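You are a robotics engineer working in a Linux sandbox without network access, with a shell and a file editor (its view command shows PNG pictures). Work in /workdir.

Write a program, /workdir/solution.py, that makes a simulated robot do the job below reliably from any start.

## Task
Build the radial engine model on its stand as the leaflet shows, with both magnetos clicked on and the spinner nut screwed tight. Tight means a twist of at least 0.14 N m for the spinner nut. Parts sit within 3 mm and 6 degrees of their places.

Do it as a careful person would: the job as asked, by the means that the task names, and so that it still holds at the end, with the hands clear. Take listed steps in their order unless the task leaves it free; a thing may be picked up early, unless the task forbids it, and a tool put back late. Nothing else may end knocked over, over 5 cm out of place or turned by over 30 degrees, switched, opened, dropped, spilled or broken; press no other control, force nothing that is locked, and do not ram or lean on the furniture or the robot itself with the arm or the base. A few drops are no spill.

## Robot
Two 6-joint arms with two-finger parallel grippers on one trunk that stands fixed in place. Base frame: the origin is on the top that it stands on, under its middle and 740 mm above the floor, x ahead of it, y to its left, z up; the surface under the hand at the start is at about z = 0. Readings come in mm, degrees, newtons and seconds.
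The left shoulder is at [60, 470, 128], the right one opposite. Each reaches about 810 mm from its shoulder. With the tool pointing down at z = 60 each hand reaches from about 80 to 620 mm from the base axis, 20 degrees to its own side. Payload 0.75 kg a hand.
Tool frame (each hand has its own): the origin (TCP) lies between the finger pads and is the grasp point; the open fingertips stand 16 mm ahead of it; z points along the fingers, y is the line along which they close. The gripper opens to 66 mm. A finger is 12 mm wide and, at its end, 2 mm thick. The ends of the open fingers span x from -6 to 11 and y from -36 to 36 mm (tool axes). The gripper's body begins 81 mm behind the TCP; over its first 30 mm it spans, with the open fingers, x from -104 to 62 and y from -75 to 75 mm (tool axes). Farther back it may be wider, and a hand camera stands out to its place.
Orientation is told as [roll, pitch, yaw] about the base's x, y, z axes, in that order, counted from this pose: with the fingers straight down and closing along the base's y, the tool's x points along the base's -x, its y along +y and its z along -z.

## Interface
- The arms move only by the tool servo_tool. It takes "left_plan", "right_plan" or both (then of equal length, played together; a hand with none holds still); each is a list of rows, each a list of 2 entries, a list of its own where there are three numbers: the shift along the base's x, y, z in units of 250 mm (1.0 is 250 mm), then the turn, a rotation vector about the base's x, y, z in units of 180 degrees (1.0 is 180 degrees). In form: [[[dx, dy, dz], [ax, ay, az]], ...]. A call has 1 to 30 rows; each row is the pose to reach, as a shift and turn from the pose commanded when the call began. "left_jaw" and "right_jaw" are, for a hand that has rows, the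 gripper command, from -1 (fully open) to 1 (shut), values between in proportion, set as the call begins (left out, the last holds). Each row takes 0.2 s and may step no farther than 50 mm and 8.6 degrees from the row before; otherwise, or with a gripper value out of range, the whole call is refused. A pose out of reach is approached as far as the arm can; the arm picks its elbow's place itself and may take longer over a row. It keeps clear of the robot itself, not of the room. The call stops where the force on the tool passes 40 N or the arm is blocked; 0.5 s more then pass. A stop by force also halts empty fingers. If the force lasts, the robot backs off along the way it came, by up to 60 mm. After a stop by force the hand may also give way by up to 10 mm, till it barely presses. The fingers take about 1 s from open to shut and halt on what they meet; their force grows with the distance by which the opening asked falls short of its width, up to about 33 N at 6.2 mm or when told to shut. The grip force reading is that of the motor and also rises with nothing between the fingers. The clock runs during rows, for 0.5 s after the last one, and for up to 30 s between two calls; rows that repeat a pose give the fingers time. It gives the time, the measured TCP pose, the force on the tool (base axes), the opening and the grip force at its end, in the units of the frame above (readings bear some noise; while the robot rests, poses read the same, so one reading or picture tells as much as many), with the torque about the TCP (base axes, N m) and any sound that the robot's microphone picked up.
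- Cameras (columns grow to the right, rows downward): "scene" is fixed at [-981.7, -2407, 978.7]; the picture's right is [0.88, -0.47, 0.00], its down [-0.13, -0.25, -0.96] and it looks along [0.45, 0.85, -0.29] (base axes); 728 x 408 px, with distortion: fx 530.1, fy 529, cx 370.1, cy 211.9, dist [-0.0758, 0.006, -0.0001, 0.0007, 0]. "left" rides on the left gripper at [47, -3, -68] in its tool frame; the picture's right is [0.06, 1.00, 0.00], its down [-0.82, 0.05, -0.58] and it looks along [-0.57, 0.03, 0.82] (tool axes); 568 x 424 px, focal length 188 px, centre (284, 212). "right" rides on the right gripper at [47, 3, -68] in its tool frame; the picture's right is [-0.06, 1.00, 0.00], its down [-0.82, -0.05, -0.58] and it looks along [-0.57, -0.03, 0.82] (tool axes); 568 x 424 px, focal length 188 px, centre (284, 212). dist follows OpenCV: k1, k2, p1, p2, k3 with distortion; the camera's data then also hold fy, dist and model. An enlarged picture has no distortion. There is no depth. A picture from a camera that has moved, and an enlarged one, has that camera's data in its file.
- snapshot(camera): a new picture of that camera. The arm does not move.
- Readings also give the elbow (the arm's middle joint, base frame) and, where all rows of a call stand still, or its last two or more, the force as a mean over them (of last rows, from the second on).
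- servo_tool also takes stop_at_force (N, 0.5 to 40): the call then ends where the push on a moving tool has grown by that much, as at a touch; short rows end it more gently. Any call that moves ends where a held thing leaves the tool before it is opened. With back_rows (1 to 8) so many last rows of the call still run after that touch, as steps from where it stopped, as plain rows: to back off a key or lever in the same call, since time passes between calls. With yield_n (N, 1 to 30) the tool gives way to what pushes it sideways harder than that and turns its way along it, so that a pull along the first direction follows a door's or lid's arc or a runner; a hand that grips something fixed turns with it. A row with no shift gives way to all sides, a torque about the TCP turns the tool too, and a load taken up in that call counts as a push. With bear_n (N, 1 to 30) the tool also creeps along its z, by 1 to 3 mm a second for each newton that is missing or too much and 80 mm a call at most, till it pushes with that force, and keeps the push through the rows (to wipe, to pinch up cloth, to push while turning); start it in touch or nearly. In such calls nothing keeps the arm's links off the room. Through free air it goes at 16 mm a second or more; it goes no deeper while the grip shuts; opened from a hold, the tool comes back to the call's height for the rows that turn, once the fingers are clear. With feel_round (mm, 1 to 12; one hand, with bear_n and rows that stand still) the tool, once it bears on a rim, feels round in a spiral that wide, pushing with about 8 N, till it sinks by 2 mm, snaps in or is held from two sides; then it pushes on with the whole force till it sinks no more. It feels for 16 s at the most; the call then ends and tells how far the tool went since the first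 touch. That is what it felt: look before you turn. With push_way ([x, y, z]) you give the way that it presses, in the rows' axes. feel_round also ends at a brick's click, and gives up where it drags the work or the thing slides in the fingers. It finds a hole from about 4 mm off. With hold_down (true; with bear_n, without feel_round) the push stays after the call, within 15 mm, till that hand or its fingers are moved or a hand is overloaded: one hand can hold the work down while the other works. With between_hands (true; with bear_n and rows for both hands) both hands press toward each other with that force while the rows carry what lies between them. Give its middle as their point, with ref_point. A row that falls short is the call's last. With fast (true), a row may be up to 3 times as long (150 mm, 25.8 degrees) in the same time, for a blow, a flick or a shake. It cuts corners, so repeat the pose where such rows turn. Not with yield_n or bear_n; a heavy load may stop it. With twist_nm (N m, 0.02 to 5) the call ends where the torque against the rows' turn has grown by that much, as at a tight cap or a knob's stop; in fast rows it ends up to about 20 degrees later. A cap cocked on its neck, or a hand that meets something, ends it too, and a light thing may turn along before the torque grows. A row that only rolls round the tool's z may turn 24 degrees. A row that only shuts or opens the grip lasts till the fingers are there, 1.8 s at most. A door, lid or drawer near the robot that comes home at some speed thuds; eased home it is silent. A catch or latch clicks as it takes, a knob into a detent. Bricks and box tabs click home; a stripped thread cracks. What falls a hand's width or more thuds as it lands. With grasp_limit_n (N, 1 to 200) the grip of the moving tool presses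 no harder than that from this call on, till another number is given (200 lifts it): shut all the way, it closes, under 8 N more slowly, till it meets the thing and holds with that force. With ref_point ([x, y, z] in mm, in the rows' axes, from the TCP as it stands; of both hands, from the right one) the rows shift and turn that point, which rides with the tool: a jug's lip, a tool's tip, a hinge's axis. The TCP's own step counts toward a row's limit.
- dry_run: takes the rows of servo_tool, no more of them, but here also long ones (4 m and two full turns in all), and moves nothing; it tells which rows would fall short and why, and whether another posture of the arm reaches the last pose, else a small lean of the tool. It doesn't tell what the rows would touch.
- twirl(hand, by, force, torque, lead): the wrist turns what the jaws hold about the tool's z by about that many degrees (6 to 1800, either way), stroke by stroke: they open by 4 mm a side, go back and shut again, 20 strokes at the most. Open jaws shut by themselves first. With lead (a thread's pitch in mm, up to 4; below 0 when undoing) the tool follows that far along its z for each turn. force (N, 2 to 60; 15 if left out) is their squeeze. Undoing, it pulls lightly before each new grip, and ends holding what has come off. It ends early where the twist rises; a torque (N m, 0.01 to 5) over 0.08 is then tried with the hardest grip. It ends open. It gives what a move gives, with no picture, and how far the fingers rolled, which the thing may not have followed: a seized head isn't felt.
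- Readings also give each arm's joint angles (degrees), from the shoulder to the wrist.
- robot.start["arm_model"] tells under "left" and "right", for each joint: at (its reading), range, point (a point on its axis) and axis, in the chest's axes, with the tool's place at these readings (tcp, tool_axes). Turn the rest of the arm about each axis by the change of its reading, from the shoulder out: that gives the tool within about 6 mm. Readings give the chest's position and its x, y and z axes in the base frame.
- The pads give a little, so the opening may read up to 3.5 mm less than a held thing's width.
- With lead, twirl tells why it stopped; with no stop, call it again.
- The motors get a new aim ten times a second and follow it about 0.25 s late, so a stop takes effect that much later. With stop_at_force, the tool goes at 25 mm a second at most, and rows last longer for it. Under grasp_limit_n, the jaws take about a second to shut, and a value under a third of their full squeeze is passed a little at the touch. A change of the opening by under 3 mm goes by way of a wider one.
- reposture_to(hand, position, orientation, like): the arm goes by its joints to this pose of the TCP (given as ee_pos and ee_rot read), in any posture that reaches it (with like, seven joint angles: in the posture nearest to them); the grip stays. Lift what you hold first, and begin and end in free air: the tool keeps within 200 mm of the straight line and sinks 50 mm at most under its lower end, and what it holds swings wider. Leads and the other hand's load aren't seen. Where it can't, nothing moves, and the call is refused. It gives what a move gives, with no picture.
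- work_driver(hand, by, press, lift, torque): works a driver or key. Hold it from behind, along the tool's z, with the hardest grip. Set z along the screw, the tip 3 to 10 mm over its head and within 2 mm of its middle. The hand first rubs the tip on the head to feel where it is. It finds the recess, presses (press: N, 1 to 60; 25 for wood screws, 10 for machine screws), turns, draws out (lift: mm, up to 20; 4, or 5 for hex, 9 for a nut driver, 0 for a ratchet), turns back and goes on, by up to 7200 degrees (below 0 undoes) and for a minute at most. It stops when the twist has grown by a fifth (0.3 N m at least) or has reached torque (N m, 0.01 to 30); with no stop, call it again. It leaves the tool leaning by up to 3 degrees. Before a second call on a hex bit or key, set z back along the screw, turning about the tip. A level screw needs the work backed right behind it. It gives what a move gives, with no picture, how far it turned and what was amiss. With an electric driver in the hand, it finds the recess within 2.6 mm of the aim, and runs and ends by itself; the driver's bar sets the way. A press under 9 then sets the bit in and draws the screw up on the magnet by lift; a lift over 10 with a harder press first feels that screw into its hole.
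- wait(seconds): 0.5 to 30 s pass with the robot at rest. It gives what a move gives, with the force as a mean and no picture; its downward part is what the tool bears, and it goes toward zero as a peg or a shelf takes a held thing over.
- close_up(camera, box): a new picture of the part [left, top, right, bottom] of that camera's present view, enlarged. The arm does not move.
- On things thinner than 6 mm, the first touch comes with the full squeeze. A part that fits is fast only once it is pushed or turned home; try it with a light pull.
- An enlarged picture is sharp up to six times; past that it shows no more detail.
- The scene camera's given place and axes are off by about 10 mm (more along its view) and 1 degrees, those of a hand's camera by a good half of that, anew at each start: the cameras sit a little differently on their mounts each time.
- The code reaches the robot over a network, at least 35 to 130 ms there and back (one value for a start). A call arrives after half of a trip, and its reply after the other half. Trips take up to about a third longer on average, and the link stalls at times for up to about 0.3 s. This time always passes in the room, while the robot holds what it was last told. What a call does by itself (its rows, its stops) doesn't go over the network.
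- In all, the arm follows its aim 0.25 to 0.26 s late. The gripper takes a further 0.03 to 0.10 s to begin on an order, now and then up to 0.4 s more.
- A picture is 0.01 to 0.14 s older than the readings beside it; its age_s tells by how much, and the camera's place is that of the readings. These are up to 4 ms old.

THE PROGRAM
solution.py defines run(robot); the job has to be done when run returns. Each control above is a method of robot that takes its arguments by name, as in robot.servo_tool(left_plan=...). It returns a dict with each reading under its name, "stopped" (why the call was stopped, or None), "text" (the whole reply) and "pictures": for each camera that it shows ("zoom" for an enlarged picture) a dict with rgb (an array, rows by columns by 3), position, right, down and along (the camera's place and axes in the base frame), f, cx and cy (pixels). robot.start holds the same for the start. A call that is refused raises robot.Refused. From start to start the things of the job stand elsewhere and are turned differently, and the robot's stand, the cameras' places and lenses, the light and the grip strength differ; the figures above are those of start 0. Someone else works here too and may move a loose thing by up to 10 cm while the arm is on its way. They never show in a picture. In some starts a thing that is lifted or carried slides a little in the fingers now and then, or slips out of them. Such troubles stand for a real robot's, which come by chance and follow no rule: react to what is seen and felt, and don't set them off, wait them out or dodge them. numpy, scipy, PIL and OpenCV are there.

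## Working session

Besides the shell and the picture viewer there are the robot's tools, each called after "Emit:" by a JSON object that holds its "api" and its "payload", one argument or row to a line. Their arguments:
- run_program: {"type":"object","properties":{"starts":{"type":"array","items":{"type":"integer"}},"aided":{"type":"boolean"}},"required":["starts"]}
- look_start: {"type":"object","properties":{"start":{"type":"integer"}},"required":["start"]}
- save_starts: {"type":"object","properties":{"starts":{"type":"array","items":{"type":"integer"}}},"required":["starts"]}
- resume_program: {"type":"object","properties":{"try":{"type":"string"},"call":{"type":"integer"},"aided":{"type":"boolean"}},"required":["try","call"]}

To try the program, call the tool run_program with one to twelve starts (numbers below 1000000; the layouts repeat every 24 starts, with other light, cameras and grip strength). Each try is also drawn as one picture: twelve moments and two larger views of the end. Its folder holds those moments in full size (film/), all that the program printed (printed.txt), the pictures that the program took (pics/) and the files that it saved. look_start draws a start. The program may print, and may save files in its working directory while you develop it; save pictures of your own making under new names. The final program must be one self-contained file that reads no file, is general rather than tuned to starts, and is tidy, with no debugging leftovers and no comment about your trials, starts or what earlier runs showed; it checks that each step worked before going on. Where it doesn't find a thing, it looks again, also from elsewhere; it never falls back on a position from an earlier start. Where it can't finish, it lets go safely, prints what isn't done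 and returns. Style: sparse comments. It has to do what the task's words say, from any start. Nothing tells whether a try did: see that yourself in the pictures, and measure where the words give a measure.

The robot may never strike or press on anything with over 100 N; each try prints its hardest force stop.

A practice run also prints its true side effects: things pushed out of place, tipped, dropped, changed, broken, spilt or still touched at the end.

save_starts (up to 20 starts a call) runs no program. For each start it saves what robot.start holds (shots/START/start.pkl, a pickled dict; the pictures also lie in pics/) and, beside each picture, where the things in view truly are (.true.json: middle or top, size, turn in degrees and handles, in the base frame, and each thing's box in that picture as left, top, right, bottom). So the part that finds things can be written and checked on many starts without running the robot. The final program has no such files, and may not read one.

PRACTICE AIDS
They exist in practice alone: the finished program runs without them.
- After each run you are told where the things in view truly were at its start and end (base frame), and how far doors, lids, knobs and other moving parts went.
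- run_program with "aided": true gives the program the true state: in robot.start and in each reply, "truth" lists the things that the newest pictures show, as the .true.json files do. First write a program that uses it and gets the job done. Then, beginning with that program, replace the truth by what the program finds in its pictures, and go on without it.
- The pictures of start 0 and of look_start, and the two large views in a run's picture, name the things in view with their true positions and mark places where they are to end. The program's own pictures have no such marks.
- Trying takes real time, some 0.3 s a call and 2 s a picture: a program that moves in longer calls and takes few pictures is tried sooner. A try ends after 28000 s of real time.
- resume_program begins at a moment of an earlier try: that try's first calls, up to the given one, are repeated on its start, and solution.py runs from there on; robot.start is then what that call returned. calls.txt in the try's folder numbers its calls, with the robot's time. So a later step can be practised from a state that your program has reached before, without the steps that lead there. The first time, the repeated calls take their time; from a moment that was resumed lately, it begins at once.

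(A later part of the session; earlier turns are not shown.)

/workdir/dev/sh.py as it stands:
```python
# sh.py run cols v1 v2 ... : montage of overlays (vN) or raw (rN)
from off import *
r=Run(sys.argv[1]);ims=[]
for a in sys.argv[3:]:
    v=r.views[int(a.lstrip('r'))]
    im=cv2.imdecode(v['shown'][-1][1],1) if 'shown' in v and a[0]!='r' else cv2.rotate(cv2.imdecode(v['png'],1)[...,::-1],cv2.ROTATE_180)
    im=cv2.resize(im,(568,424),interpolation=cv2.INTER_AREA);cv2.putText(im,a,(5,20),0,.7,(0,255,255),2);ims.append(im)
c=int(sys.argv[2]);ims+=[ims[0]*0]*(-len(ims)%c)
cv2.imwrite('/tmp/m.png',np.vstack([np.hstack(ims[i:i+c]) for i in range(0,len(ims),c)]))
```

Emit:
{"api": "run_program", "payload": {
  "starts": [90,72,73,75,77,86,94,89,95,74]
}}

```text
start 90: the program ran to its end; ended at 1329 s after 655 calls; force stops 0; side effects: none; picture: runs/035_start90/film.png
truly, at the start (base frame, mm): engine stand middle [330.0, 80.0, 69.0], turned -90.0 degrees; exhaust ring middle [430.0, -130.0, 6.0], turned -90.0 degrees; engine cylinder middle [96.0, 209.0, 15.0], turned 75.0 degrees; engine cylinder middle [199.0, 331.0, 15.0], turned 18.0 degrees; engine cylinder middle [404.0, 348.0, 15.0], turned 89.0 degrees; engine cylinder middle [312.0, 244.0, 15.0], turned 14.0 degrees; engine cylinder middle [565.0, 430.0, 15.0], turned -119.0 degrees; engine cylinder middle [238.0, 451.0, 15.0], turned 85.0 degrees; engine cylinder middle [406.0, 230.0, 15.0], turned 137.0 degrees; engine cylinder middle [302.0, 395.0, 15.0], turned -114.0 degrees; engine cylinder middle [489.0, 237.0, 15.0], turned -106.0 degrees; front crankcase middle [261.0, -86.0, 15.0], turned 6.0 degrees; ignition ring middle [184.0, -210.0, 10.0], turned -95.0 degrees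; gear housing middle [191.0, 27.0, 11.0], turned 165.0 degrees; brass spacer middle [565.0, -190.0, 6.0], turned 122.0 degrees; wooden propeller middle [482.0, 69.0, 7.0], turned -89.0 degrees
truly, at the end (base frame, mm): engine stand middle [329.0, 82.0, 69.0], turned -89.0 degrees; exhaust ring middle [330.0, 81.0, 28.0], turned -74.0 degrees; engine cylinder middle [341.0, 24.0, 49.0], turned -78.0 degrees; engine cylinder middle [274.0, 60.0, 49.0], turned -157.0 degrees; engine cylinder middle [373.0, 120.0, 49.0], turned 41.0 degrees; engine cylinder middle [273.0, 100.0, 49.0], turned 162.0 degrees; engine cylinder middle [301.0, 30.0, 49.0], turned -118.0 degrees; engine cylinder middle [299.0, 133.0, 49.0], turned 121.0 degrees; engine cylinder middle [388.0, 83.0, 49.0], turned 1.0 degrees; engine cylinder middle [375.0, 45.0, 49.0], turned -39.0 degrees; engine cylinder middle [339.0, 140.0, 49.0], turned 80.0 degrees; front crankcase middle [329.0, 82.0, 67.0], turned -89.0 degrees; ignition ring middle [330.0, 82.0, 70.0], turned -88.0 degrees; gear housing middle [329.0, 82.0, 93.0], turned -134.0 degrees; brass spacer middle [329.0, 82.0, 110.0], turned 166.0 degrees; wooden propeller middle [328.0, 82.0, 123.0], turned -88.0 degrees
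The engine is built, and the spinner nut is tightened to about 0.23 N m.

start 72: the program ran to its end; ended at 1455 s after 770 calls; force stops 0; side effects: none; picture: runs/035_start72/film.png
truly, at the start (base frame, mm): engine stand middle [325.0, 165.0, 69.0], turned -90.0 degrees; exhaust ring middle [430.0, -30.0, 6.0], turned -90.0 degrees; engine cylinder middle [284.0, 329.0, 15.0], turned -80.0 degrees; engine cylinder middle [187.0, 339.0, 15.0], turned -174.0 degrees; engine cylinder middle [479.0, 388.0, 15.0], turned -58.0 degrees; engine cylinder middle [171.0, 262.0, 15.0], turned 154.0 degrees; engine cylinder middle [588.0, 458.0, 15.0], turned 160.0 degrees; engine cylinder middle [317.0, 527.0, 15.0], turned 111.0 degrees; engine cylinder middle [412.0, 500.0, 15.0], turned 122.0 degrees; engine cylinder middle [413.0, 388.0, 15.0], turned -82.0 degrees; engine cylinder middle [181.0, 411.0, 15.0], turned -110.0 degrees; front crankcase middle [126.0, 55.0, 15.0], turned 109.0 degrees; ignition ring middle [135.0, -139.0, 10.0], turned 58.0 degrees; gear housing middle [356.0, 356.0, 11.0], turned 176.0 degrees; brass spacer middle [429.0, -268.0, 6.0], turned -94.0 degrees; wooden propeller middle [454.0, 190.0, 7.0], turned -88.0 degrees
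truly, at the end (base frame, mm): engine stand middle [323.0, 166.0, 69.0], turned -90.0 degrees; exhaust ring middle [323.0, 166.0, 28.0], turned -82.0 degrees; engine cylinder middle [268.0, 186.0, 49.0], turned 160.0 degrees; engine cylinder middle [334.0, 108.0, 49.0], turned -80.0 degrees; engine cylinder middle [294.0, 217.0, 49.0], turned 119.0 degrees; engine cylinder middle [295.0, 115.0, 49.0], turned -119.0 degrees; engine cylinder middle [383.0, 166.0, 49.0], turned -1.0 degrees; engine cylinder middle [268.0, 146.0, 49.0], turned -160.0 degrees; engine cylinder middle [369.0, 203.0, 49.0], turned 39.0 degrees; engine cylinder middle [334.0, 224.0, 49.0], turned 79.0 degrees; engine cylinder middle [369.0, 128.0, 49.0], turned -40.0 degrees; front crankcase middle [324.0, 166.0, 67.0], turned 90.0 degrees; ignition ring middle [324.0, 166.0, 70.0], turned 90.0 degrees; gear housing middle [324.0, 166.0, 93.0], turned 147.0 degrees; brass spacer middle [323.0, 166.0, 110.0], turned -8.0 degrees; wooden propeller middle [324.0, 166.0, 123.0], turned -90.0 degrees
Setback: the exhaust ring is not in the fingers.
Setback: the left hand was stopped on its way.
Setback: the cylinder lies too near the robot.
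Setback: the cylinder lies too near the robot.
The engine is built, and the spinner nut is tightened to about 0.25 N m.

start 73: the program ran to its end; ended at 1251 s after 627 calls; force stops 0; side effects: none; picture: runs/035_start73/film.png
truly, at the start (base frame, mm): engine stand middle [322.0, 81.0, 69.0], turned -177.0 degrees; exhaust ring middle [430.0, -130.0, 6.0], turned -90.0 degrees; engine cylinder middle [110.0, 277.0, 15.0], turned 62.0 degrees; engine cylinder middle [348.0, 227.0, 15.0], turned -158.0 degrees; engine cylinder middle [469.0, 241.0, 15.0], turned 0.0 degrees; engine cylinder middle [123.0, 195.0, 15.0], turned 3.0 degrees; engine cylinder middle [567.0, 328.0, 15.0], turned 12.0 degrees; engine cylinder middle [208.0, 368.0, 15.0], turned 29.0 degrees; engine cylinder middle [131.0, 115.0, 15.0], turned 28.0 degrees; engine cylinder middle [424.0, 432.0, 15.0], turned -91.0 degrees; engine cylinder middle [318.0, 365.0, 15.0], turned 98.0 degrees; front crankcase middle [143.0, -67.0, 15.0], turned 26.0 degrees; ignition ring middle [247.0, -253.0, 10.0], turned -79.0 degrees; gear housing middle [254.0, 255.0, 11.0], turned 126.0 degrees; brass spacer middle [571.0, -279.0, 6.0], turned 88.0 degrees; wooden propeller middle [500.0, 90.0, 7.0], turned -89.0 degrees
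truly, at the end (base frame, mm): engine stand middle [321.0, 84.0, 69.0], turned -176.0 degrees; exhaust ring middle [322.0, 84.0, 28.0], turned -73.0 degrees; engine cylinder middle [286.0, 37.0, 49.0], turned -126.0 degrees; engine cylinder middle [325.0, 25.0, 49.0], turned -86.0 degrees; engine cylinder middle [268.0, 110.0, 49.0], turned 154.0 degrees; engine cylinder middle [338.0, 140.0, 49.0], turned 73.0 degrees; engine cylinder middle [298.0, 138.0, 49.0], turned 113.0 degrees; engine cylinder middle [370.0, 116.0, 49.0], turned 33.0 degrees; engine cylinder middle [361.0, 41.0, 49.0], turned -47.0 degrees; engine cylinder middle [264.0, 70.0, 49.0], turned -166.0 degrees; engine cylinder middle [380.0, 77.0, 49.0], turned -7.0 degrees; front crankcase middle [321.0, 84.0, 67.0], turned 3.0 degrees; ignition ring middle [322.0, 85.0, 70.0], turned 4.0 degrees; gear housing middle [321.0, 84.0, 93.0], turned 128.0 degrees; brass spacer middle [321.0, 84.0, 110.0], turned 127.0 degrees; wooden propeller middle [322.0, 84.0, 123.0], turned 4.0 degrees
The engine is built, and the spinner nut is tightened to about 0.25 N m.

start 75: the program ran to its end; ended at 1364 s after 670 calls; force stops 0; side effects: none; picture: runs/035_start75/film.png
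truly, at the start (base frame, mm): engine stand middle [330.0, 130.0, 69.0], turned -90.0 degrees; exhaust ring middle [430.0, -80.0, 6.0], turned -90.0 degrees; engine cylinder middle [150.0, 101.0, 15.0], turned -3.0 degrees; engine cylinder middle [231.0, 271.0, 15.0], turned 13.0 degrees; engine cylinder middle [134.0, 179.0, 15.0], turned 25.0 degrees; engine cylinder middle [345.0, 358.0, 15.0], turned 130.0 degrees; engine cylinder middle [296.0, 566.0, 15.0], turned 157.0 degrees; engine cylinder middle [440.0, 305.0, 15.0], turned 131.0 degrees; engine cylinder middle [129.0, 354.0, 15.0], turned -175.0 degrees; engine cylinder middle [580.0, 480.0, 15.0], turned -109.0 degrees; engine cylinder middle [331.0, 475.0, 15.0], turned -37.0 degrees; front crankcase middle [201.0, -34.0, 15.0], turned -174.0 degrees; ignition ring middle [253.0, -163.0, 10.0], turned -87.0 degrees; gear housing middle [230.0, 461.0, 11.0], turned 165.0 degrees; brass spacer middle [363.0, -252.0, 6.0], turned 134.0 degrees; wooden propeller middle [499.0, 129.0, 7.0], turned -88.0 degrees
truly, at the end (base frame, mm): engine stand middle [330.0, 131.0, 69.0], turned -90.0 degrees; exhaust ring middle [331.0, 130.0, 28.0], turned -60.0 degrees; engine cylinder middle [275.0, 151.0, 49.0], turned 160.0 degrees; engine cylinder middle [341.0, 188.0, 49.0], turned 79.0 degrees; engine cylinder middle [275.0, 111.0, 49.0], turned -159.0 degrees; engine cylinder middle [340.0, 73.0, 49.0], turned -80.0 degrees; engine cylinder middle [301.0, 79.0, 49.0], turned -119.0 degrees; engine cylinder middle [389.0, 130.0, 49.0], turned 0.0 degrees; engine cylinder middle [375.0, 92.0, 49.0], turned -40.0 degrees; engine cylinder middle [375.0, 168.0, 49.0], turned 39.0 degrees; engine cylinder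 middle [301.0, 182.0, 49.0], turned 120.0 degrees; front crankcase middle [330.0, 131.0, 67.0], turned -90.0 degrees; ignition ring middle [331.0, 130.0, 70.0], turned -90.0 degrees; gear housing middle [330.0, 130.0, 93.0], turned 124.0 degrees; brass spacer middle [330.0, 130.0, 110.0], turned 56.0 degrees; wooden propeller middle [330.0, 131.0, 123.0], turned -90.0 degrees
The engine is built, and the spinner nut is tightened to about 0.26 N m.

start 77: the program ran to its end; ended at 1360 s after 684 calls; force stops 0; side effects: none; picture: runs/035_start77/film.png
truly, at the start (base frame, mm): engine stand middle [314.0, 117.0, 69.0], turned 92.0 degrees; exhaust ring middle [421.0, -115.0, 6.0], turned -97.0 degrees; engine cylinder middle [272.0, -38.0, 15.0], turned -74.0 degrees; engine cylinder middle [158.0, 185.0, 15.0], turned 124.0 degrees; engine cylinder middle [401.0, 502.0, 15.0], turned -9.0 degrees; engine cylinder middle [358.0, 376.0, 15.0], turned 21.0 degrees; engine cylinder middle [455.0, 293.0, 15.0], turned -143.0 degrees; engine cylinder middle [204.0, 421.0, 15.0], turned -112.0 degrees; engine cylinder middle [113.0, 322.0, 15.0], turned -179.0 degrees; engine cylinder middle [352.0, 246.0, 15.0], turned 177.0 degrees; engine cylinder middle [259.0, 291.0, 15.0], turned -3.0 degrees; front crankcase middle [188.0, -93.0, 15.0], turned -96.0 degrees; ignition ring middle [159.0, -242.0, 10.0], turned 2.0 degrees; gear housing middle [366.0, 303.0, 11.0], turned 127.0 degrees; brass spacer middle [371.0, -298.0, 6.0], turned 177.0 degrees; wooden propeller middle [496.0, 109.0, 7.0], turned 94.0 degrees
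truly, at the end (base frame, mm): engine stand middle [312.0, 120.0, 69.0], turned 92.0 degrees; exhaust ring middle [312.0, 119.0, 28.0], turned -65.0 degrees; engine cylinder middle [344.0, 70.0, 49.0], turned -57.0 degrees; engine cylinder middle [368.0, 102.0, 49.0], turned -17.0 degrees; engine cylinder middle [265.0, 156.0, 49.0], turned 142.0 degrees; engine cylinder middle [300.0, 177.0, 49.0], turned 102.0 degrees; engine cylinder middle [304.0, 61.0, 49.0], turned -97.0 degrees; engine cylinder middle [269.0, 80.0, 49.0], turned -137.0 degrees; engine cylinder middle [367.0, 142.0, 49.0], turned 22.0 degrees; engine cylinder middle [253.0, 117.0, 49.0], turned -178.0 degrees; engine cylinder middle [339.0, 172.0, 49.0], turned 61.0 degrees; front crankcase middle [312.0, 120.0, 67.0], turned -88.0 degrees; ignition ring middle [312.0, 121.0, 70.0], turned 93.0 degrees; gear housing middle [312.0, 120.0, 93.0], turned 102.0 degrees; brass spacer middle [312.0, 120.0, 110.0], turned -147.0 degrees; wooden propeller middle [312.0, 120.0, 123.0], turned 94.0 degrees
The engine is built, and the spinner nut is tightened to about 0.31 N m.

start 86: the program ran to its end; ended at 1465 s after 700 calls; force stops 0; side effects: none; picture: runs/035_start86/film.png
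truly, at the start (base frame, mm): engine stand middle [332.0, 27.0, 69.0], turned -90.0 degrees; exhaust ring middle [413.0, -214.0, 6.0], turned -85.0 degrees; engine cylinder middle [551.0, 309.0, 15.0], turned -129.0 degrees; engine cylinder middle [283.0, 472.0, 15.0], turned -134.0 degrees; engine cylinder middle [311.0, 242.0, 15.0], turned 88.0 degrees; engine cylinder middle [377.0, 267.0, 15.0], turned -68.0 degrees; engine cylinder middle [311.0, 393.0, 15.0], turned 167.0 degrees; engine cylinder middle [421.0, 344.0, 15.0], turned 179.0 degrees; engine cylinder middle [161.0, 252.0, 15.0], turned -165.0 degrees; engine cylinder middle [456.0, 247.0, 15.0], turned 131.0 degrees; front crankcase middle [137.0, -42.0, 15.0], turned -71.0 degrees; ignition ring middle [127.0, -237.0, 10.0], turned 77.0 degrees; gear housing middle [160.0, 364.0, 11.0], turned -153.0 degrees; brass spacer middle [569.0, -223.0, 6.0], turned -169.0 degrees; wooden propeller middle [470.0, 78.0, 7.0], turned -84.0 degrees; magneto middle [192.0, -131.0, 11.0], turned 35.0 degrees
truly, at the end (base frame, mm): engine stand middle [332.0, 27.0, 69.0], turned -90.0 degrees; exhaust ring middle [333.0, 27.0, 28.0], turned -57.0 degrees; engine cylinder middle [343.0, 85.0, 49.0], turned 80.0 degrees; engine cylinder middle [277.0, 47.0, 49.0], turned 160.0 degrees; engine cylinder middle [378.0, 65.0, 49.0], turned 40.0 degrees; engine cylinder middle [304.0, -25.0, 49.0], turned -118.0 degrees; engine cylinder middle [303.0, 79.0, 49.0], turned 118.0 degrees; engine cylinder middle [378.0, -10.0, 49.0], turned -40.0 degrees; engine cylinder middle [392.0, 28.0, 49.0], turned 0.0 degrees; engine cylinder middle [277.0, 6.0, 49.0], turned -157.0 degrees; engine cylinder middle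 [343.0, -31.0, 49.0], turned -80.0 degrees; front crankcase middle [332.0, 28.0, 67.0], turned -90.0 degrees; ignition ring middle [332.0, 28.0, 70.0], turned -89.0 degrees; gear housing middle [333.0, 27.0, 93.0], turned -59.0 degrees; brass spacer middle [332.0, 27.0, 110.0], turned 159.0 degrees; wooden propeller middle [333.0, 27.0, 123.0], turned -90.0 degrees
The engine is built, and the spinner nut is tightened to about 0.24 N m.

start 94: the program ran to its end; ended at 1295 s after 644 calls; force stops 0; side effects: none; picture: runs/035_start94/film.png
truly, at the start (base frame, mm): engine stand middle [222.0, 60.0, 69.0], turned -8.0 degrees; exhaust ring middle [412.0, -224.0, 6.0], turned -102.0 degrees; engine cylinder middle [254.0, 215.0, 15.0], turned 163.0 degrees; engine cylinder middle [416.0, 489.0, 15.0], turned -112.0 degrees; engine cylinder middle [123.0, 317.0, 15.0], turned -4.0 degrees; engine cylinder middle [400.0, 23.0, 15.0], turned 103.0 degrees; engine cylinder middle [253.0, 416.0, 15.0], turned -118.0 degrees; engine cylinder middle [509.0, 402.0, 15.0], turned 53.0 degrees; engine cylinder middle [459.0, 165.0, 15.0], turned 3.0 degrees; engine cylinder middle [379.0, 370.0, 15.0], turned -20.0 degrees; engine cylinder middle [467.0, 275.0, 15.0], turned 108.0 degrees; front crankcase middle [208.0, -114.0, 15.0], turned -63.0 degrees; ignition ring middle [180.0, -312.0, 10.0], turned 123.0 degrees; gear housing middle [375.0, 260.0, 11.0], turned 128.0 degrees; brass spacer middle [557.0, -265.0, 6.0], turned -144.0 degrees; wooden propeller middle [474.0, 21.0, 7.0], turned -102.0 degrees
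truly, at the end (base frame, mm): engine stand middle [221.0, 61.0, 69.0], turned -7.0 degrees; exhaust ring middle [221.0, 61.0, 28.0], turned -73.0 degrees; engine cylinder middle [229.0, 120.0, 49.0], turned 82.0 degrees; engine cylinder middle [166.0, 38.0, 49.0], turned -157.0 degrees; engine cylinder middle [268.0, 26.0, 49.0], turned -37.0 degrees; engine cylinder middle [234.0, 4.0, 49.0], turned -78.0 degrees; engine cylinder middle [280.0, 63.0, 49.0], turned 1.0 degrees; engine cylinder middle [265.0, 101.0, 49.0], turned 42.0 degrees; engine cylinder middle [165.0, 78.0, 49.0], turned 163.0 degrees; engine cylinder middle [189.0, 110.0, 49.0], turned 123.0 degrees; engine cylinder middle [194.0, 9.0, 49.0], turned -117.0 degrees; front crankcase middle [221.0, 61.0, 67.0], turned -7.0 degrees; ignition ring middle [221.0, 62.0, 70.0], turned 173.0 degrees; gear housing middle [222.0, 61.0, 93.0], turned 110.0 degrees; brass spacer middle [221.0, 61.0, 110.0], turned -80.0 degrees; wooden propeller middle [221.0, 61.0, 123.0], turned 173.0 degrees
Setback: the fingers did not get round the propeller.
The engine is built, and the spinner nut is tightened to about 0.24 N m.

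start 89: the program ran to its end; ended at 1435 s after 696 calls; force stops 0; side effects: none; picture: runs/035_start89/film.png
truly, at the start (base frame, mm): engine stand middle [344.0, 123.0, 69.0], turned -87.0 degrees; exhaust ring middle [430.0, -80.0, 6.0], turned -90.0 degrees; engine cylinder middle [134.0, 68.0, 15.0], turned 77.0 degrees; engine cylinder middle [108.0, 338.0, 15.0], turned -74.0 degrees; engine cylinder middle [229.0, 467.0, 15.0], turned -19.0 degrees; engine cylinder middle [389.0, 266.0, 15.0], turned 0.0 degrees; engine cylinder middle [459.0, 343.0, 15.0], turned 15.0 degrees; engine cylinder middle [590.0, 457.0, 15.0], turned 174.0 degrees; engine cylinder middle [147.0, 221.0, 15.0], turned 45.0 degrees; engine cylinder middle [327.0, 536.0, 15.0], turned 142.0 degrees; engine cylinder middle [462.0, 425.0, 15.0], turned -133.0 degrees; front crankcase middle [259.0, -38.0, 15.0], turned -92.0 degrees; ignition ring middle [242.0, -152.0, 10.0], turned -92.0 degrees; gear housing middle [307.0, 311.0, 11.0], turned 118.0 degrees; brass spacer middle [630.0, -137.0, 6.0], turned 129.0 degrees; wooden propeller middle [475.0, 172.0, 7.0], turned -89.0 degrees
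truly, at the end (base frame, mm): engine stand middle [344.0, 124.0, 69.0], turned -87.0 degrees; exhaust ring middle [343.0, 125.0, 28.0], turned -60.0 degrees; engine cylinder middle [402.0, 128.0, 49.0], turned 3.0 degrees; engine cylinder middle [311.0, 173.0, 49.0], turned 123.0 degrees; engine cylinder middle [290.0, 101.0, 49.0], turned -156.0 degrees; engine cylinder middle [287.0, 141.0, 49.0], turned 163.0 degrees; engine cylinder middle [351.0, 183.0, 49.0], turned 83.0 degrees; engine cylinder middle [391.0, 89.0, 49.0], turned -37.0 degrees; engine cylinder middle [387.0, 164.0, 49.0], turned 43.0 degrees; engine cylinder middle [357.0, 67.0, 49.0], turned -77.0 degrees; engine cylinder middle [318.0, 71.0, 49.0], turned -115.0 degrees; front crankcase middle [344.0, 125.0, 67.0], turned -88.0 degrees; ignition ring middle [344.0, 124.0, 70.0], turned -87.0 degrees; gear housing middle [344.0, 124.0, 93.0], turned 92.0 degrees; brass spacer middle [344.0, 125.0, 110.0], turned 170.0 degrees; wooden propeller middle [344.0, 124.0, 123.0], turned -87.0 degrees
Setback: the fingers did not get round the propeller.
The engine is built, and the spinner nut is tightened to about 0.23 N m.

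start 95: the program ran to its end; ended at 1343 s after 703 calls; force stops 0; side effects: none; picture: runs/035_start95/film.png
truly, at the start (base frame, mm): engine stand middle [330.0, 80.0, 69.0], turned -90.0 degrees; exhaust ring middle [391.0, -164.0, 6.0], turned -98.0 degrees; engine cylinder middle [258.0, 235.0, 15.0], turned 2.0 degrees; engine cylinder middle [173.0, 147.0, 15.0], turned -107.0 degrees; engine cylinder middle [289.0, 397.0, 15.0], turned -9.0 degrees; engine cylinder middle [413.0, 462.0, 15.0], turned 39.0 degrees; engine cylinder middle [232.0, 316.0, 15.0], turned 94.0 degrees; engine cylinder middle [345.0, 281.0, 15.0], turned 60.0 degrees; engine cylinder middle [445.0, 262.0, 15.0], turned 125.0 degrees; engine cylinder middle [515.0, 385.0, 15.0], turned 36.0 degrees; engine cylinder middle [78.0, 349.0, 15.0], turned 17.0 degrees; front crankcase middle [158.0, 26.0, 15.0], turned 137.0 degrees; ignition ring middle [167.0, -146.0, 10.0], turned 21.0 degrees; gear housing middle [93.0, 282.0, 11.0], turned 69.0 degrees; brass spacer middle [542.0, -208.0, 6.0], turned 113.0 degrees; wooden propeller middle [478.0, 96.0, 7.0], turned -97.0 degrees
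truly, at the end (base frame, mm): engine stand middle [330.0, 80.0, 69.0], turned -90.0 degrees; exhaust ring middle [331.0, 80.0, 28.0], turned -64.0 degrees; engine cylinder middle [375.0, 41.0, 49.0], turned -41.0 degrees; engine cylinder middle [275.0, 100.0, 49.0], turned 160.0 degrees; engine cylinder middle [275.0, 59.0, 49.0], turned -160.0 degrees; engine cylinder middle [341.0, 137.0, 49.0], turned 79.0 degrees; engine cylinder middle [340.0, 21.0, 49.0], turned -80.0 degrees; engine cylinder middle [301.0, 28.0, 49.0], turned -120.0 degrees; engine cylinder middle [389.0, 79.0, 49.0], turned 0.0 degrees; engine cylinder middle [376.0, 117.0, 49.0], turned 39.0 degrees; engine cylinder middle [301.0, 130.0, 49.0], turned 120.0 degrees; front crankcase middle [330.0, 79.0, 67.0], turned 90.0 degrees; ignition ring middle [331.0, 79.0, 70.0], turned 90.0 degrees; gear housing middle [331.0, 79.0, 93.0], turned 83.0 degrees; brass spacer middle [331.0, 79.0, 110.0], turned 134.0 degrees; wooden propeller middle [330.0, 79.0, 123.0], turned -92.0 degrees
Setback: the cylinder lies too near the robot.
Setback: the cylinder lies too near the robot.
Setback: the fingers did not get round the cylinder.
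Setback: the cylinder lies too near the robot.
The engine is built, and the spinner nut is tightened to about 0.23 N m.

start 74: the program ran to its end; ended at 1464 s after 698 calls; force stops 0; side effects: none; picture: runs/035_start74/film.png
truly, at the start (base frame, mm): engine stand middle [351.0, 71.0, 69.0], turned -93.0 degrees; exhaust ring middle [430.0, -130.0, 6.0], turned -90.0 degrees; engine cylinder middle [162.0, 162.0, 15.0], turned -67.0 degrees; engine cylinder middle [150.0, 66.0, 15.0], turned 50.0 degrees; engine cylinder middle [389.0, 545.0, 15.0], turned 157.0 degrees; engine cylinder middle [151.0, 283.0, 15.0], turned 172.0 degrees; engine cylinder middle [244.0, 246.0, 15.0], turned 18.0 degrees; engine cylinder middle [325.0, 377.0, 15.0], turned 88.0 degrees; engine cylinder middle [378.0, 279.0, 15.0], turned 12.0 degrees; engine cylinder middle [588.0, 348.0, 15.0], turned -162.0 degrees; engine cylinder middle [485.0, 257.0, 15.0], turned 124.0 degrees; front crankcase middle [167.0, -84.0, 15.0], turned -60.0 degrees; ignition ring middle [163.0, -253.0, 10.0], turned 121.0 degrees; gear housing middle [268.0, 358.0, 11.0], turned -144.0 degrees; brass spacer middle [571.0, -249.0, 6.0], turned 54.0 degrees; wooden propeller middle [487.0, 75.0, 7.0], turned -92.0 degrees
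truly, at the end (base frame, mm): engine stand middle [349.0, 75.0, 69.0], turned -92.0 degrees; exhaust ring middle [348.0, 74.0, 28.0], turned -51.0 degrees; engine cylinder middle [321.0, 127.0, 49.0], turned 118.0 degrees; engine cylinder middle [318.0, 25.0, 49.0], turned -122.0 degrees; engine cylinder middle [408.0, 72.0, 49.0], turned -3.0 degrees; engine cylinder middle [293.0, 56.0, 49.0], turned -162.0 degrees; engine cylinder middle [362.0, 132.0, 49.0], turned 77.0 degrees; engine cylinder middle [396.0, 110.0, 49.0], turned 37.0 degrees; engine cylinder middle [294.0, 96.0, 49.0], turned 158.0 degrees; engine cylinder middle [392.0, 34.0, 49.0], turned -43.0 degrees; engine cylinder middle [357.0, 16.0, 49.0], turned -83.0 degrees; front crankcase middle [349.0, 75.0, 67.0], turned -93.0 degrees; ignition ring middle [349.0, 75.0, 70.0], turned -92.0 degrees; gear housing middle [350.0, 74.0, 93.0], turned -159.0 degrees; brass spacer middle [349.0, 75.0, 110.0], turned 88.0 degrees; wooden propeller middle [349.0, 74.0, 123.0], turned -93.0 degrees
Setback: the fingers did not get round the spinner nut.
Setback: the spinner nut lies too near the robot.
The engine is built, and the spinner nut is tightened to about 0.26 N m.
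```

```bash
cd /workdir/dev; for s in 72 94 89 95 74; do echo == $s; grep -v -E 'dry_run|settle' ../runs/035_start$s/notes.txt | grep -B4 -A2 -E 'TROUBLE.*(round|stopped|not in the)' | cut -c1-260; done
```

```text
== 72
[c82 v22 t100] spinner nut [(0.66, array([475., 561.])), (0.25, array([ 481., -238.]))]
[c82 v22 t100] PICK exhaust ring 4.78 left 1.23 [429.12 -28.87] 
[c85 v23 t137]   lying exhaust ring 0.80 [1.08 1.77 0.06 0.1  0.02 2.67]
[c89 v23 t146]   grasp [-0.11  0.75 -0.45  0.13  0.15 -0.11] [-0.27  0.75  0.03  0.14 -0.05 -0.11] 10.70 32.9
[c90 v23 t148] TROUBLE the exhaust ring is not in the fingers
[c91 v23 t149]   > servo_tool stopped in row 1 (left hand): the held thing left the tool; the commanded pose is now the measured one stopped in row 1 (left hand): the held thing left the tool; the commanded pose is now the measured one
[c91 v23 t149] TROUBLE the left hand was stopped on its way
[c142 v33 t182] exhaust ring [(0.82, array([423., -21.]))]
[c142 v33 t182] cylinder []
== 94
[c479 v130 t939]   down brass spacer 0.22 [ 0.77  0.07  0.22  0.23 -0.76 -0.32]
[c483 v131 t945]   seated brass spacer 0.52 [ 0.39  0.31 -0.15 -0.24  0.18  0.  ]
[c483 v131 t945] PICK propeller 1.65 left 0.31 [475.55  23.24] 
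[c486 v132 t955]   lying propeller 0.73 [ 1.09 -0.55 -0.8   0.03  0.08 -0.04]
[c490 v132 t965] TROUBLE the fingers did not get round the propeller
[c490 v132 t965] PICK propeller 2.04 left 0.31 [476.31  24.2 ] 
[c493 v133 t973]   lying propeller 0.82 [-0.29  0.22  0.24  0.01 -0.04  0.07]
== 89
[c517 v139 t1048]   down brass spacer -0.14 [ 0.84  0.48 -0.14  0.24 -0.22 -0.06]
[c521 v140 t1053]   seated brass spacer 0.45 [ 0.13  0.41 -0.21  0.14  0.16  0.  ]
[c521 v140 t1053] PICK propeller 2.02 left 1.23 [430. -68.] 
[c524 v141 t1065]   lying propeller 0.80 [-0.9   1.09 -0.25  0.01  0.02 -0.04]
[c529 v141 t1079] TROUBLE the fingers did not get round the propeller
[c529 v141 t1079] PICK propeller 2.42 left 1.23 [431.09 -67.1 ] 
[c531 v142 t1081]   lying propeller 0.77 [ 0.01  0.11 -0.16 -0.01  0.   -0.08]
== 95
[c305 v88 t558] TROUBLE the cylinder lies too near the robot
[c305 v88 t558] PICK cylinder 14.99 left 13.73 [ 79.93 348.59] relay
[c311 v89 t565]   lying cylinder 0.68 [-0.89 -0.64  0.53  0.02  0.26 -0.2 ]
[c314 v89 t573]   > servo_tool None left hand out of reach, approached as far as the arm can: row 11 (row 11: the arm would meet the robot's body; short by 6.0 mm and 0.0 degrees)
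[c315 v89 t575] TROUBLE the fingers did not get round the cylinder
[c315 v89 t575] PICK cylinder 14.24 left 10.00 [ 79.26 347.71] relay
[c317 v89 t580] TROUBLE the cylinder lies too near the robot
== 74
[c544 v147 t1131]   seated propeller 0.77 [ 0.31 -0.3  -0.12  0.17  0.18 -0.07]
[c544 v147 t1131] PICK spinner nut 2.69 left 0.31 [157.01 370.23] 
[c551 v148 t1143]   lying spinner nut 0.45 [-0.04  0.36 -0.28  0.02 -0.02 -7.88]
[c554 v148 t1151]   > servo_tool None left hand out of reach, approached as far as the arm can: row 8 (row 8: the arm would meet the robot's body; short by 4.0 mm and 0.0 degrees)
[c555 v148 t1152] TROUBLE the fingers did not get round the spinner nut
[c555 v148 t1152] PICK spinner nut 4.35 left 1.23 [156.97 370.59] 
[c557 v148 t1159] TROUBLE the spinner nut lies too near the robot
```

```bash
cd /workdir/dev; awk -F'[c ]' '$2>=483 && $2<=500' ../runs/035_start94/notes.txt | cut -c1-200;  awk -F'[c ]' '$2>=521 && $2<=538' ../runs/035_start89/notes.txt | cut -c1-200; grep -h -A4 'lying propeller' ../runs/03[345]_*/notes.txt | grep grasp | cut -c1-200; grep -n -A22 'def propeller_shape' src/25_parts.py; python3 sh.py 035_start94 2 132 133 134 r133
```

```text
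[c483 v131 t945]   seated brass spacer 0.52 [ 0.39  0.31 -0.15 -0.24  0.18  0.  ]
[c483 v131 t945] PICK propeller 1.65 left 0.31 [475.55  23.24] 
[c486 v132 t955]   lying propeller 0.73 [ 1.09 -0.55 -0.8   0.03  0.08 -0.04]
[c487 v132 t957]    settle [  1.63  -0.79 -13.26] 0.36 [-0.1  -1.29 -0.02  0.01  1.05  0.27]
[c488 v132 t961]    settle [ 1.47 -0.02  6.82] 0.46 [ 0.02 -0.06  1.39 -0.06 -1.06  0.29]
[c490 v132 t965] TROUBLE the fingers did not get round the propeller
[c490 v132 t965] PICK propeller 2.04 left 0.31 [476.31  24.2 ] 
[c493 v133 t973]   lying propeller 0.82 [-0.29  0.22  0.24  0.01 -0.04  0.07]
[c494 v133 t975]    settle [  0.09   0.55 -17.17] 0.21 [ 0.02 -0.7  -1.92  0.01  2.43  0.16]
[c495 v133 t979]    settle [ 0.19  0.33 -5.56] 0.20 [ 0.02 -0.35 -0.38  0.01  0.64 -0.09]
[c497 v133 t983]   grasp [ 1.72 -0.42 -2.08  0.16  0.28 -0.06] [-0.35  0.65  1.28 -0.25 -0.32  0.04] 26.40 32.6
[c499 v134 t985]   held propeller 26.40 0.66 [-0.14  0.09 -0.29 -0.11 -0.83  0.13]
[c499 v134 t985] DELIVER 0.47 [223.78  60.94 115.4 ]
[c521 v140 t1053]   seated brass spacer 0.45 [ 0.13  0.41 -0.21  0.14  0.16  0.  ]
[c521 v140 t1053] PICK propeller 2.02 left 1.23 [430. -68.] 
[c524 v141 t1065]   lying propeller 0.80 [-0.9   1.09 -0.25  0.01  0.02 -0.04]
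[c525 v141 t1066]    settle [  0.62  -1.12 -14.3 ] 0.25 [-0.11 -0.84 -1.04 -0.01  1.64  0.07]
[c526 v141 t1070]    settle [ 2.38  1.31 11.26] 0.82 [ 0.12  0.39  1.22 -0.02 -0.85  0.34]
[c527 v141 t1074]    settle [ 1.36  0.07 -7.19] 0.21 [-0.02 -0.79  0.16  0.06  0.59 -0.2 ]
[c529 v141 t1079] TROUBLE the fingers did not get round the propeller
[c529 v141 t1079] PICK propeller 2.42 left 1.23 [431.09 -67.1 ] 
[c531 v142 t1081]   lying propeller 0.77 [ 0.01  0.11 -0.16 -0.01  0.   -0.08]
[c532 v142 t1083]    settle [ -0.51  -2.15 -16.43] 0.61 [-0.1  -0.4  -2.28 -0.39  2.22  0.68]
[c533 v142 t1087]    settle [ 0.36 -0.02  0.91] 0.34 [ 0.06  0.29 -0.46 -0.23  0.41  0.29]
[c535 v142 t1090]   grasp [ 2.72 -1.35  2.96  0.26  0.2   0.01] [ 2.29 -0.3   2.78  0.39 -0.    0.1 ] 26.50 32.8
[c537 v143 t1093]   held propeller 26.50 0.76 [ 0.47  0.09 -0.06  0.08  0.33  0.2 ]
[c537 v143 t1093] DELIVER 0.21 [351.71 124.7  115.4 ]
[c608 v156 t1159]   grasp [ 1.32 -0.65  0.28  0.   -0.02  0.15] [ 1.29 -0.39  1.4   0.   -0.12  0.14] 26.80 29.3
[c119 v33 t209]   grasp [-0.55 -0.16  0.03  0.15 -0.16  0.01] [ 0.49  0.47  1.3  -0.12 -0.07  0.1 ] 27.00 20.2
[c562 v151 t1073]   grasp [-0.   -0.68 -0.06 -0.02 -0.1   0.02] [ 0.36 -0.63  0.03 -0.02 -0.    0.02] 26.50 20.2
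[c635 v178 t1212]   grasp [-0.44 -0.35 -0.51 -0.03  0.07 -0.06] [-0.23 -0.14  0.29 -0.13  0.07 -0.06] 26.60 19.6
[c532 v141 t1050]   grasp [-0.16  0.82  1.93  0.32  0.06 -0.05] [ 0.4   0.43  3.22  0.33  0.06 -0.03] 26.60 33.2
[c115 v31 t201]   grasp [-1.18 -0.25 -0.59  0.07 -0.13  0.03] [-0.84  0.12 -0.32 -0.03 -0.03  0.03] 26.00 32.2
[c502 v135 t989]   grasp [-0.44  1.11  0.1  -0.39 -0.07 -0.06] [ 0.43  0.38  0.87  0.   -0.07  0.12] 26.50 32.4
[c119 v30 t211]   grasp [ 0.03 -0.08  0.32  0.14  0.11  0.14] [ 0.02 -0.4   1.02  0.24 -0.09  0.14] 26.40 32.8
[c548 v143 t1164]   grasp [ 0.71 -0.25  0.19 -0.11  0.    0.21] [ 2.51 -0.75  3.74  0.32  0.58  0.12] 26.60 21.0
[c476 v132 t911]   grasp [ 0.52 -0.26 -0.11 -0.24  0.01  0.15] [ 1.55 -1.99  4.01  0.34  0.23  0.08] 26.50 32.9
[c119 v33 t210]   grasp [ 0.04 -0.11  0.14  0.17  0.07  0.1 ] [-0.63  0.33  0.26 -0.03 -0.12  0.1 ] 26.70 22.6
[c526 v141 t1028]   grasp [-1.45  0.88 -0.53 -0.17 -0.4   0.1 ] [-1.31  0.66  0.48 -0.18 -0.5   0.1 ] 26.90 23.1
[c530 v140 t1037]   grasp [-0.3   0.32 -0.18  0.19  0.12 -0.15] [ 0.16  0.54  2.02 -0.01  0.13 -0.35] 26.70 28.1
[c114 v31 t204]   grasp [-0.42 -1.2  -0.92  0.21  0.13 -0.02] [ 0.58 -1.18  0.02  0.15  0.23  0.08] 26.40 32.4
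[c511 v139 t1028]   grasp [-0.08 -0.47 -1.31  0.07 -0.09  0.16] [ 0.69 -0.16 -0.68  0.01  0.01  0.25] 26.20 33.2
[c574 v151 t1205]   grasp [-0.63  0.18 -0.14  0.02 -0.23 -0.01] [ 0.88 -0.71  1.53  0.44  0.09  0.19] 26.70 22.0
[c119 v32 t232]   grasp [ 0.02  0.94  0.25 -0.14 -0.23  0.09] [ 0.5   1.01  0.67 -0.14 -0.12  0.09] 26.30 27.0
[c561 v157 t1117]   grasp [-1.09 -0.68 -0.51  0.19 -0.09  0.09] [-0.73 -0.83 -0.11  0.3  -0.09  0.09] 26.30 26.8
[c116 v32 t217]   grasp [-0.82  0.28 -0.85  0.07  0.04  0.01] [-0.08  0.37 -0.   -0.09  0.04  0.1 ] 26.00 32.8
[c537 v139 t1124]   grasp [ 0.02  1.56 -0.43  0.21 -0.05 -0.19] [ 0.78  2.06 -0.18  0.08  0.05 -0.01] 26.50 33.2
[c589 v159 t1168]   grasp [-0.95  0.95 -3.04 -0.07 -0.16 -0.07] [0.93 0.03 1.15 0.06 0.74 0.03] 26.50 32.3
[c164 v45 t302]   grasp [-1.21 -0.17 -0.61  0.06 -0.07 -0.05] [-0.17  0.24  0.2  -0.05 -0.16 -0.06] 26.60 33.2
[c494 v136 t943]   grasp [-0.74  0.72 -1.65 -0.13  0.02  0.01] [0.82 0.12 2.53 0.07 0.12 0.  ] 26.70 26.6
[c530 v141 t1020]   grasp [ 0.2   1.14  0.45  0.08  0.06 -0.11] [ 0.39  0.9   1.66  0.08  0.06 -0.12] 26.30 29.1
[c505 v143 t1012]   grasp [ 0.34 -0.51  0.29  0.02  0.18  0.07] [ 0.19 -0.89  0.46  0.33  0.07  0.16] 26.60 27.9
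[c172 v41 t250]   grasp [ 0.64 -0.31  0.2  -0.14  0.12  0.03] [-0.27 -0.92  0.34  0.26 -0.27 -0.08] 26.40 33.9
[c620 v153 t1144]   grasp [-0.53  0.56 -0.99 -0.07 -0.04 -0.09] [ 0.32  0.63  0.68 -0.07 -0.14 -0.1 ] 26.50 33.1
[c479 v131 t934]   grasp [ 0.04  0.27 -0.6   0.05  0.22  0.14] [ 0.52 -0.03  0.85  0.15  0.32  0.14] 26.70 24.1
[c125 v35 t260]   grasp [-1.86 -1.24  2.85  0.3  -0.04 -0.13] [-2.15 -0.92  2.67  0.21 -0.14 -0.3 ] 26.20 28.9
[c529 v142 t1105]   grasp [-0.35 -0.34 -0.77 -0.19  0.23  0.01] [ 0.32 -1.35  2.04  0.21  0.74  0.02] 26.50 28.6
[c518 v136 t1042]   grasp [-0.59  0.3  -0.85 -0.    0.06  0.04] [-0.52  0.36  0.73  0.1   0.03  0.53] 26.50 33.1
[c537 v139 t1057]   grasp [ 0.19  0.14 -1.13 -0.12 -0.13  0.24] [ 1.41 -0.61  1.35  0.1   0.48  0.41] 26.50 32.5
[c549 v145 t1143]   grasp [ 0.71 -0.22 -0.53 -0.09  0.04  0.13] [ 0.4   0.14 -0.27 -0.18 -0.07  0.13] 26.50 28.5
[c125 v37 t244]   grasp [ 0.44 -0.03  0.36  0.13  0.08  0.06] [ 2.12 -0.91  1.68  0.44  0.37  0.05] 26.30 33.1
[c535 v142 t1090]   grasp [ 2.72 -1.35  2.96  0.26  0.2   0.01] [ 2.29 -0.3   2.78  0.39 -0.    0.1 ] 26.50 32.8
[c504 v132 t1002]   grasp [ 0.17  1.18 -2.05 -0.39 -0.04 -0.1 ] [ 0.68 -0.74  0.39  0.21  0.06 -0.1 ] 26.50 25.1
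[c497 v133 t983]   grasp [ 1.72 -0.42 -2.08  0.16  0.28 -0.06] [-0.35  0.65  1.28 -0.25 -0.32  0.04] 26.40 32.6
[c526 v138 t984]   grasp [ 0.2   1.17 -2.06 -0.22  0.1   0.16] [ 0.25  0.89 -0.76 -0.22  0.1   0.15] 26.40 33.1
124:def propeller_shape():
125-    shape = Shape()
126-    shape.lathe([(13.9, 0), (13.9, 13.9)], (30, 36), (3,))
127-    shape.circle(4.1, 13.9, 16)
128-    edge = np.array([(15, 7.45, 1.0), (35, 9.76, 3.9), (60, 11.6, 3.3), (83, 9.5, 1.85), (95, 2.95, 0.64)])
129-    for blade in (shift(z=7), flat(0, 0, 180, 7)):
130-        for side in (edge, edge * [1, -1, -1]):
131-            for a, b in zip(side, side[1:]):
132-                shape.line(a, b, 5, blade)
133-        shape.solid(np.vstack([edge, edge * [1, -1, -1]]), blade)
134-    return shape
135-
136-
137-def spinner_shape():
138-    shape = Shape()
139-    shape.dome([(13.5, 0), (13.55, 10), (12.64, 16), (9.68, 22), (5.2, 27), (2, 28.15)], (36,), (4, 3, 3, 3, 2))
140-    return shape
141-
142-
143-STAND, STAND_MARKS, LEAFLET = stand_shape(), stand_marks(), leaflet_shape()
144-
```

View /tmp/m.png

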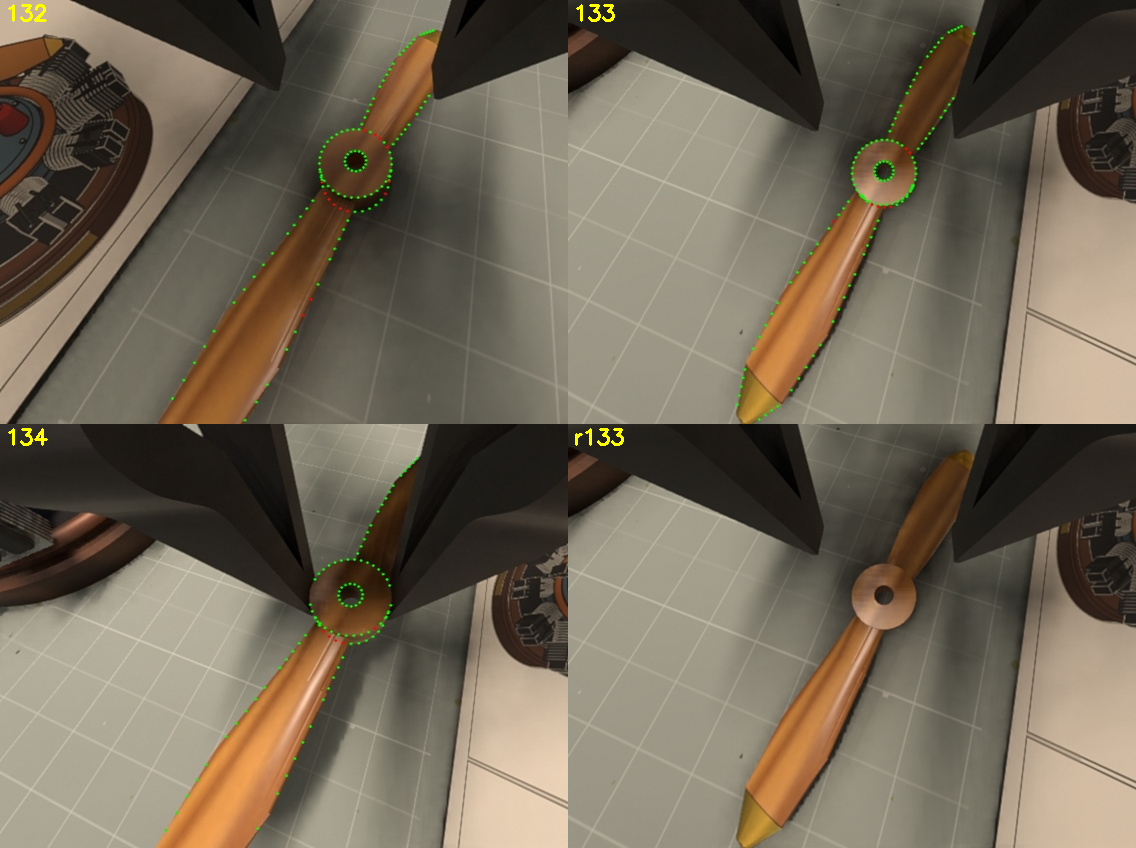

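```bash
cd /workdir/dev; for f in $(grep -l -E 'not in the fingers|left the tool|slipped' ../runs/*/notes.txt); do echo "$(dirname $f | xargs basename): $(grep -E 'TROUBLE.*(not in the fingers|slipped)' $f | sed 's/TROUBLE//; s/is not in the fingers//' | head -4 | tr '\n' ' ') thud=$(grep -c thud $f) => $(tail -1 $(dirname $f)/printed.txt | cut -c1-70)"; done; ls ../runs | wc -l
```

```text
024_start2:  thud=0 => 
024_start23:  thud=0 => 
024_start4:  thud=0 => 
026_start22: [c161 v45 t279]  the cylinder   thud=0 => 
026_start25: [c571 v152 t1106]  the propeller   thud=0 => 
026_start31: [c534 v150 t1024]  the propeller   thud=0 => Stopped: no propeller was found. Not done: mounting the propeller, mou
026_start36: [c772 v213 t1336]  the spinner nut   thud=0 => Stopped: the stand is not to be seen. Not done: mounting the spinner n
029_start51: [c335 v91 t624]  the cylinder   thud=0 => The engine is built, and the spinner nut is tightened to about 0.23 N 
029_start52: [c120 v30 t176]  the exhaust ring   thud=0 => Stopped: no spinner nut was found. Not done: mounting the spinner nut,
033_start60: [c502 v136 t998]  the brass spacer  [c520 v139 t1022]  the brass spacer   thud=0 => The engine is built, and the spinner nut is tightened to about 0.25 N 
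035_start72: [c90 v23 t148]  the exhaust ring   thud=0 => The engine is built, and the spinner nut is tightened to about 0.25 N 
109
```

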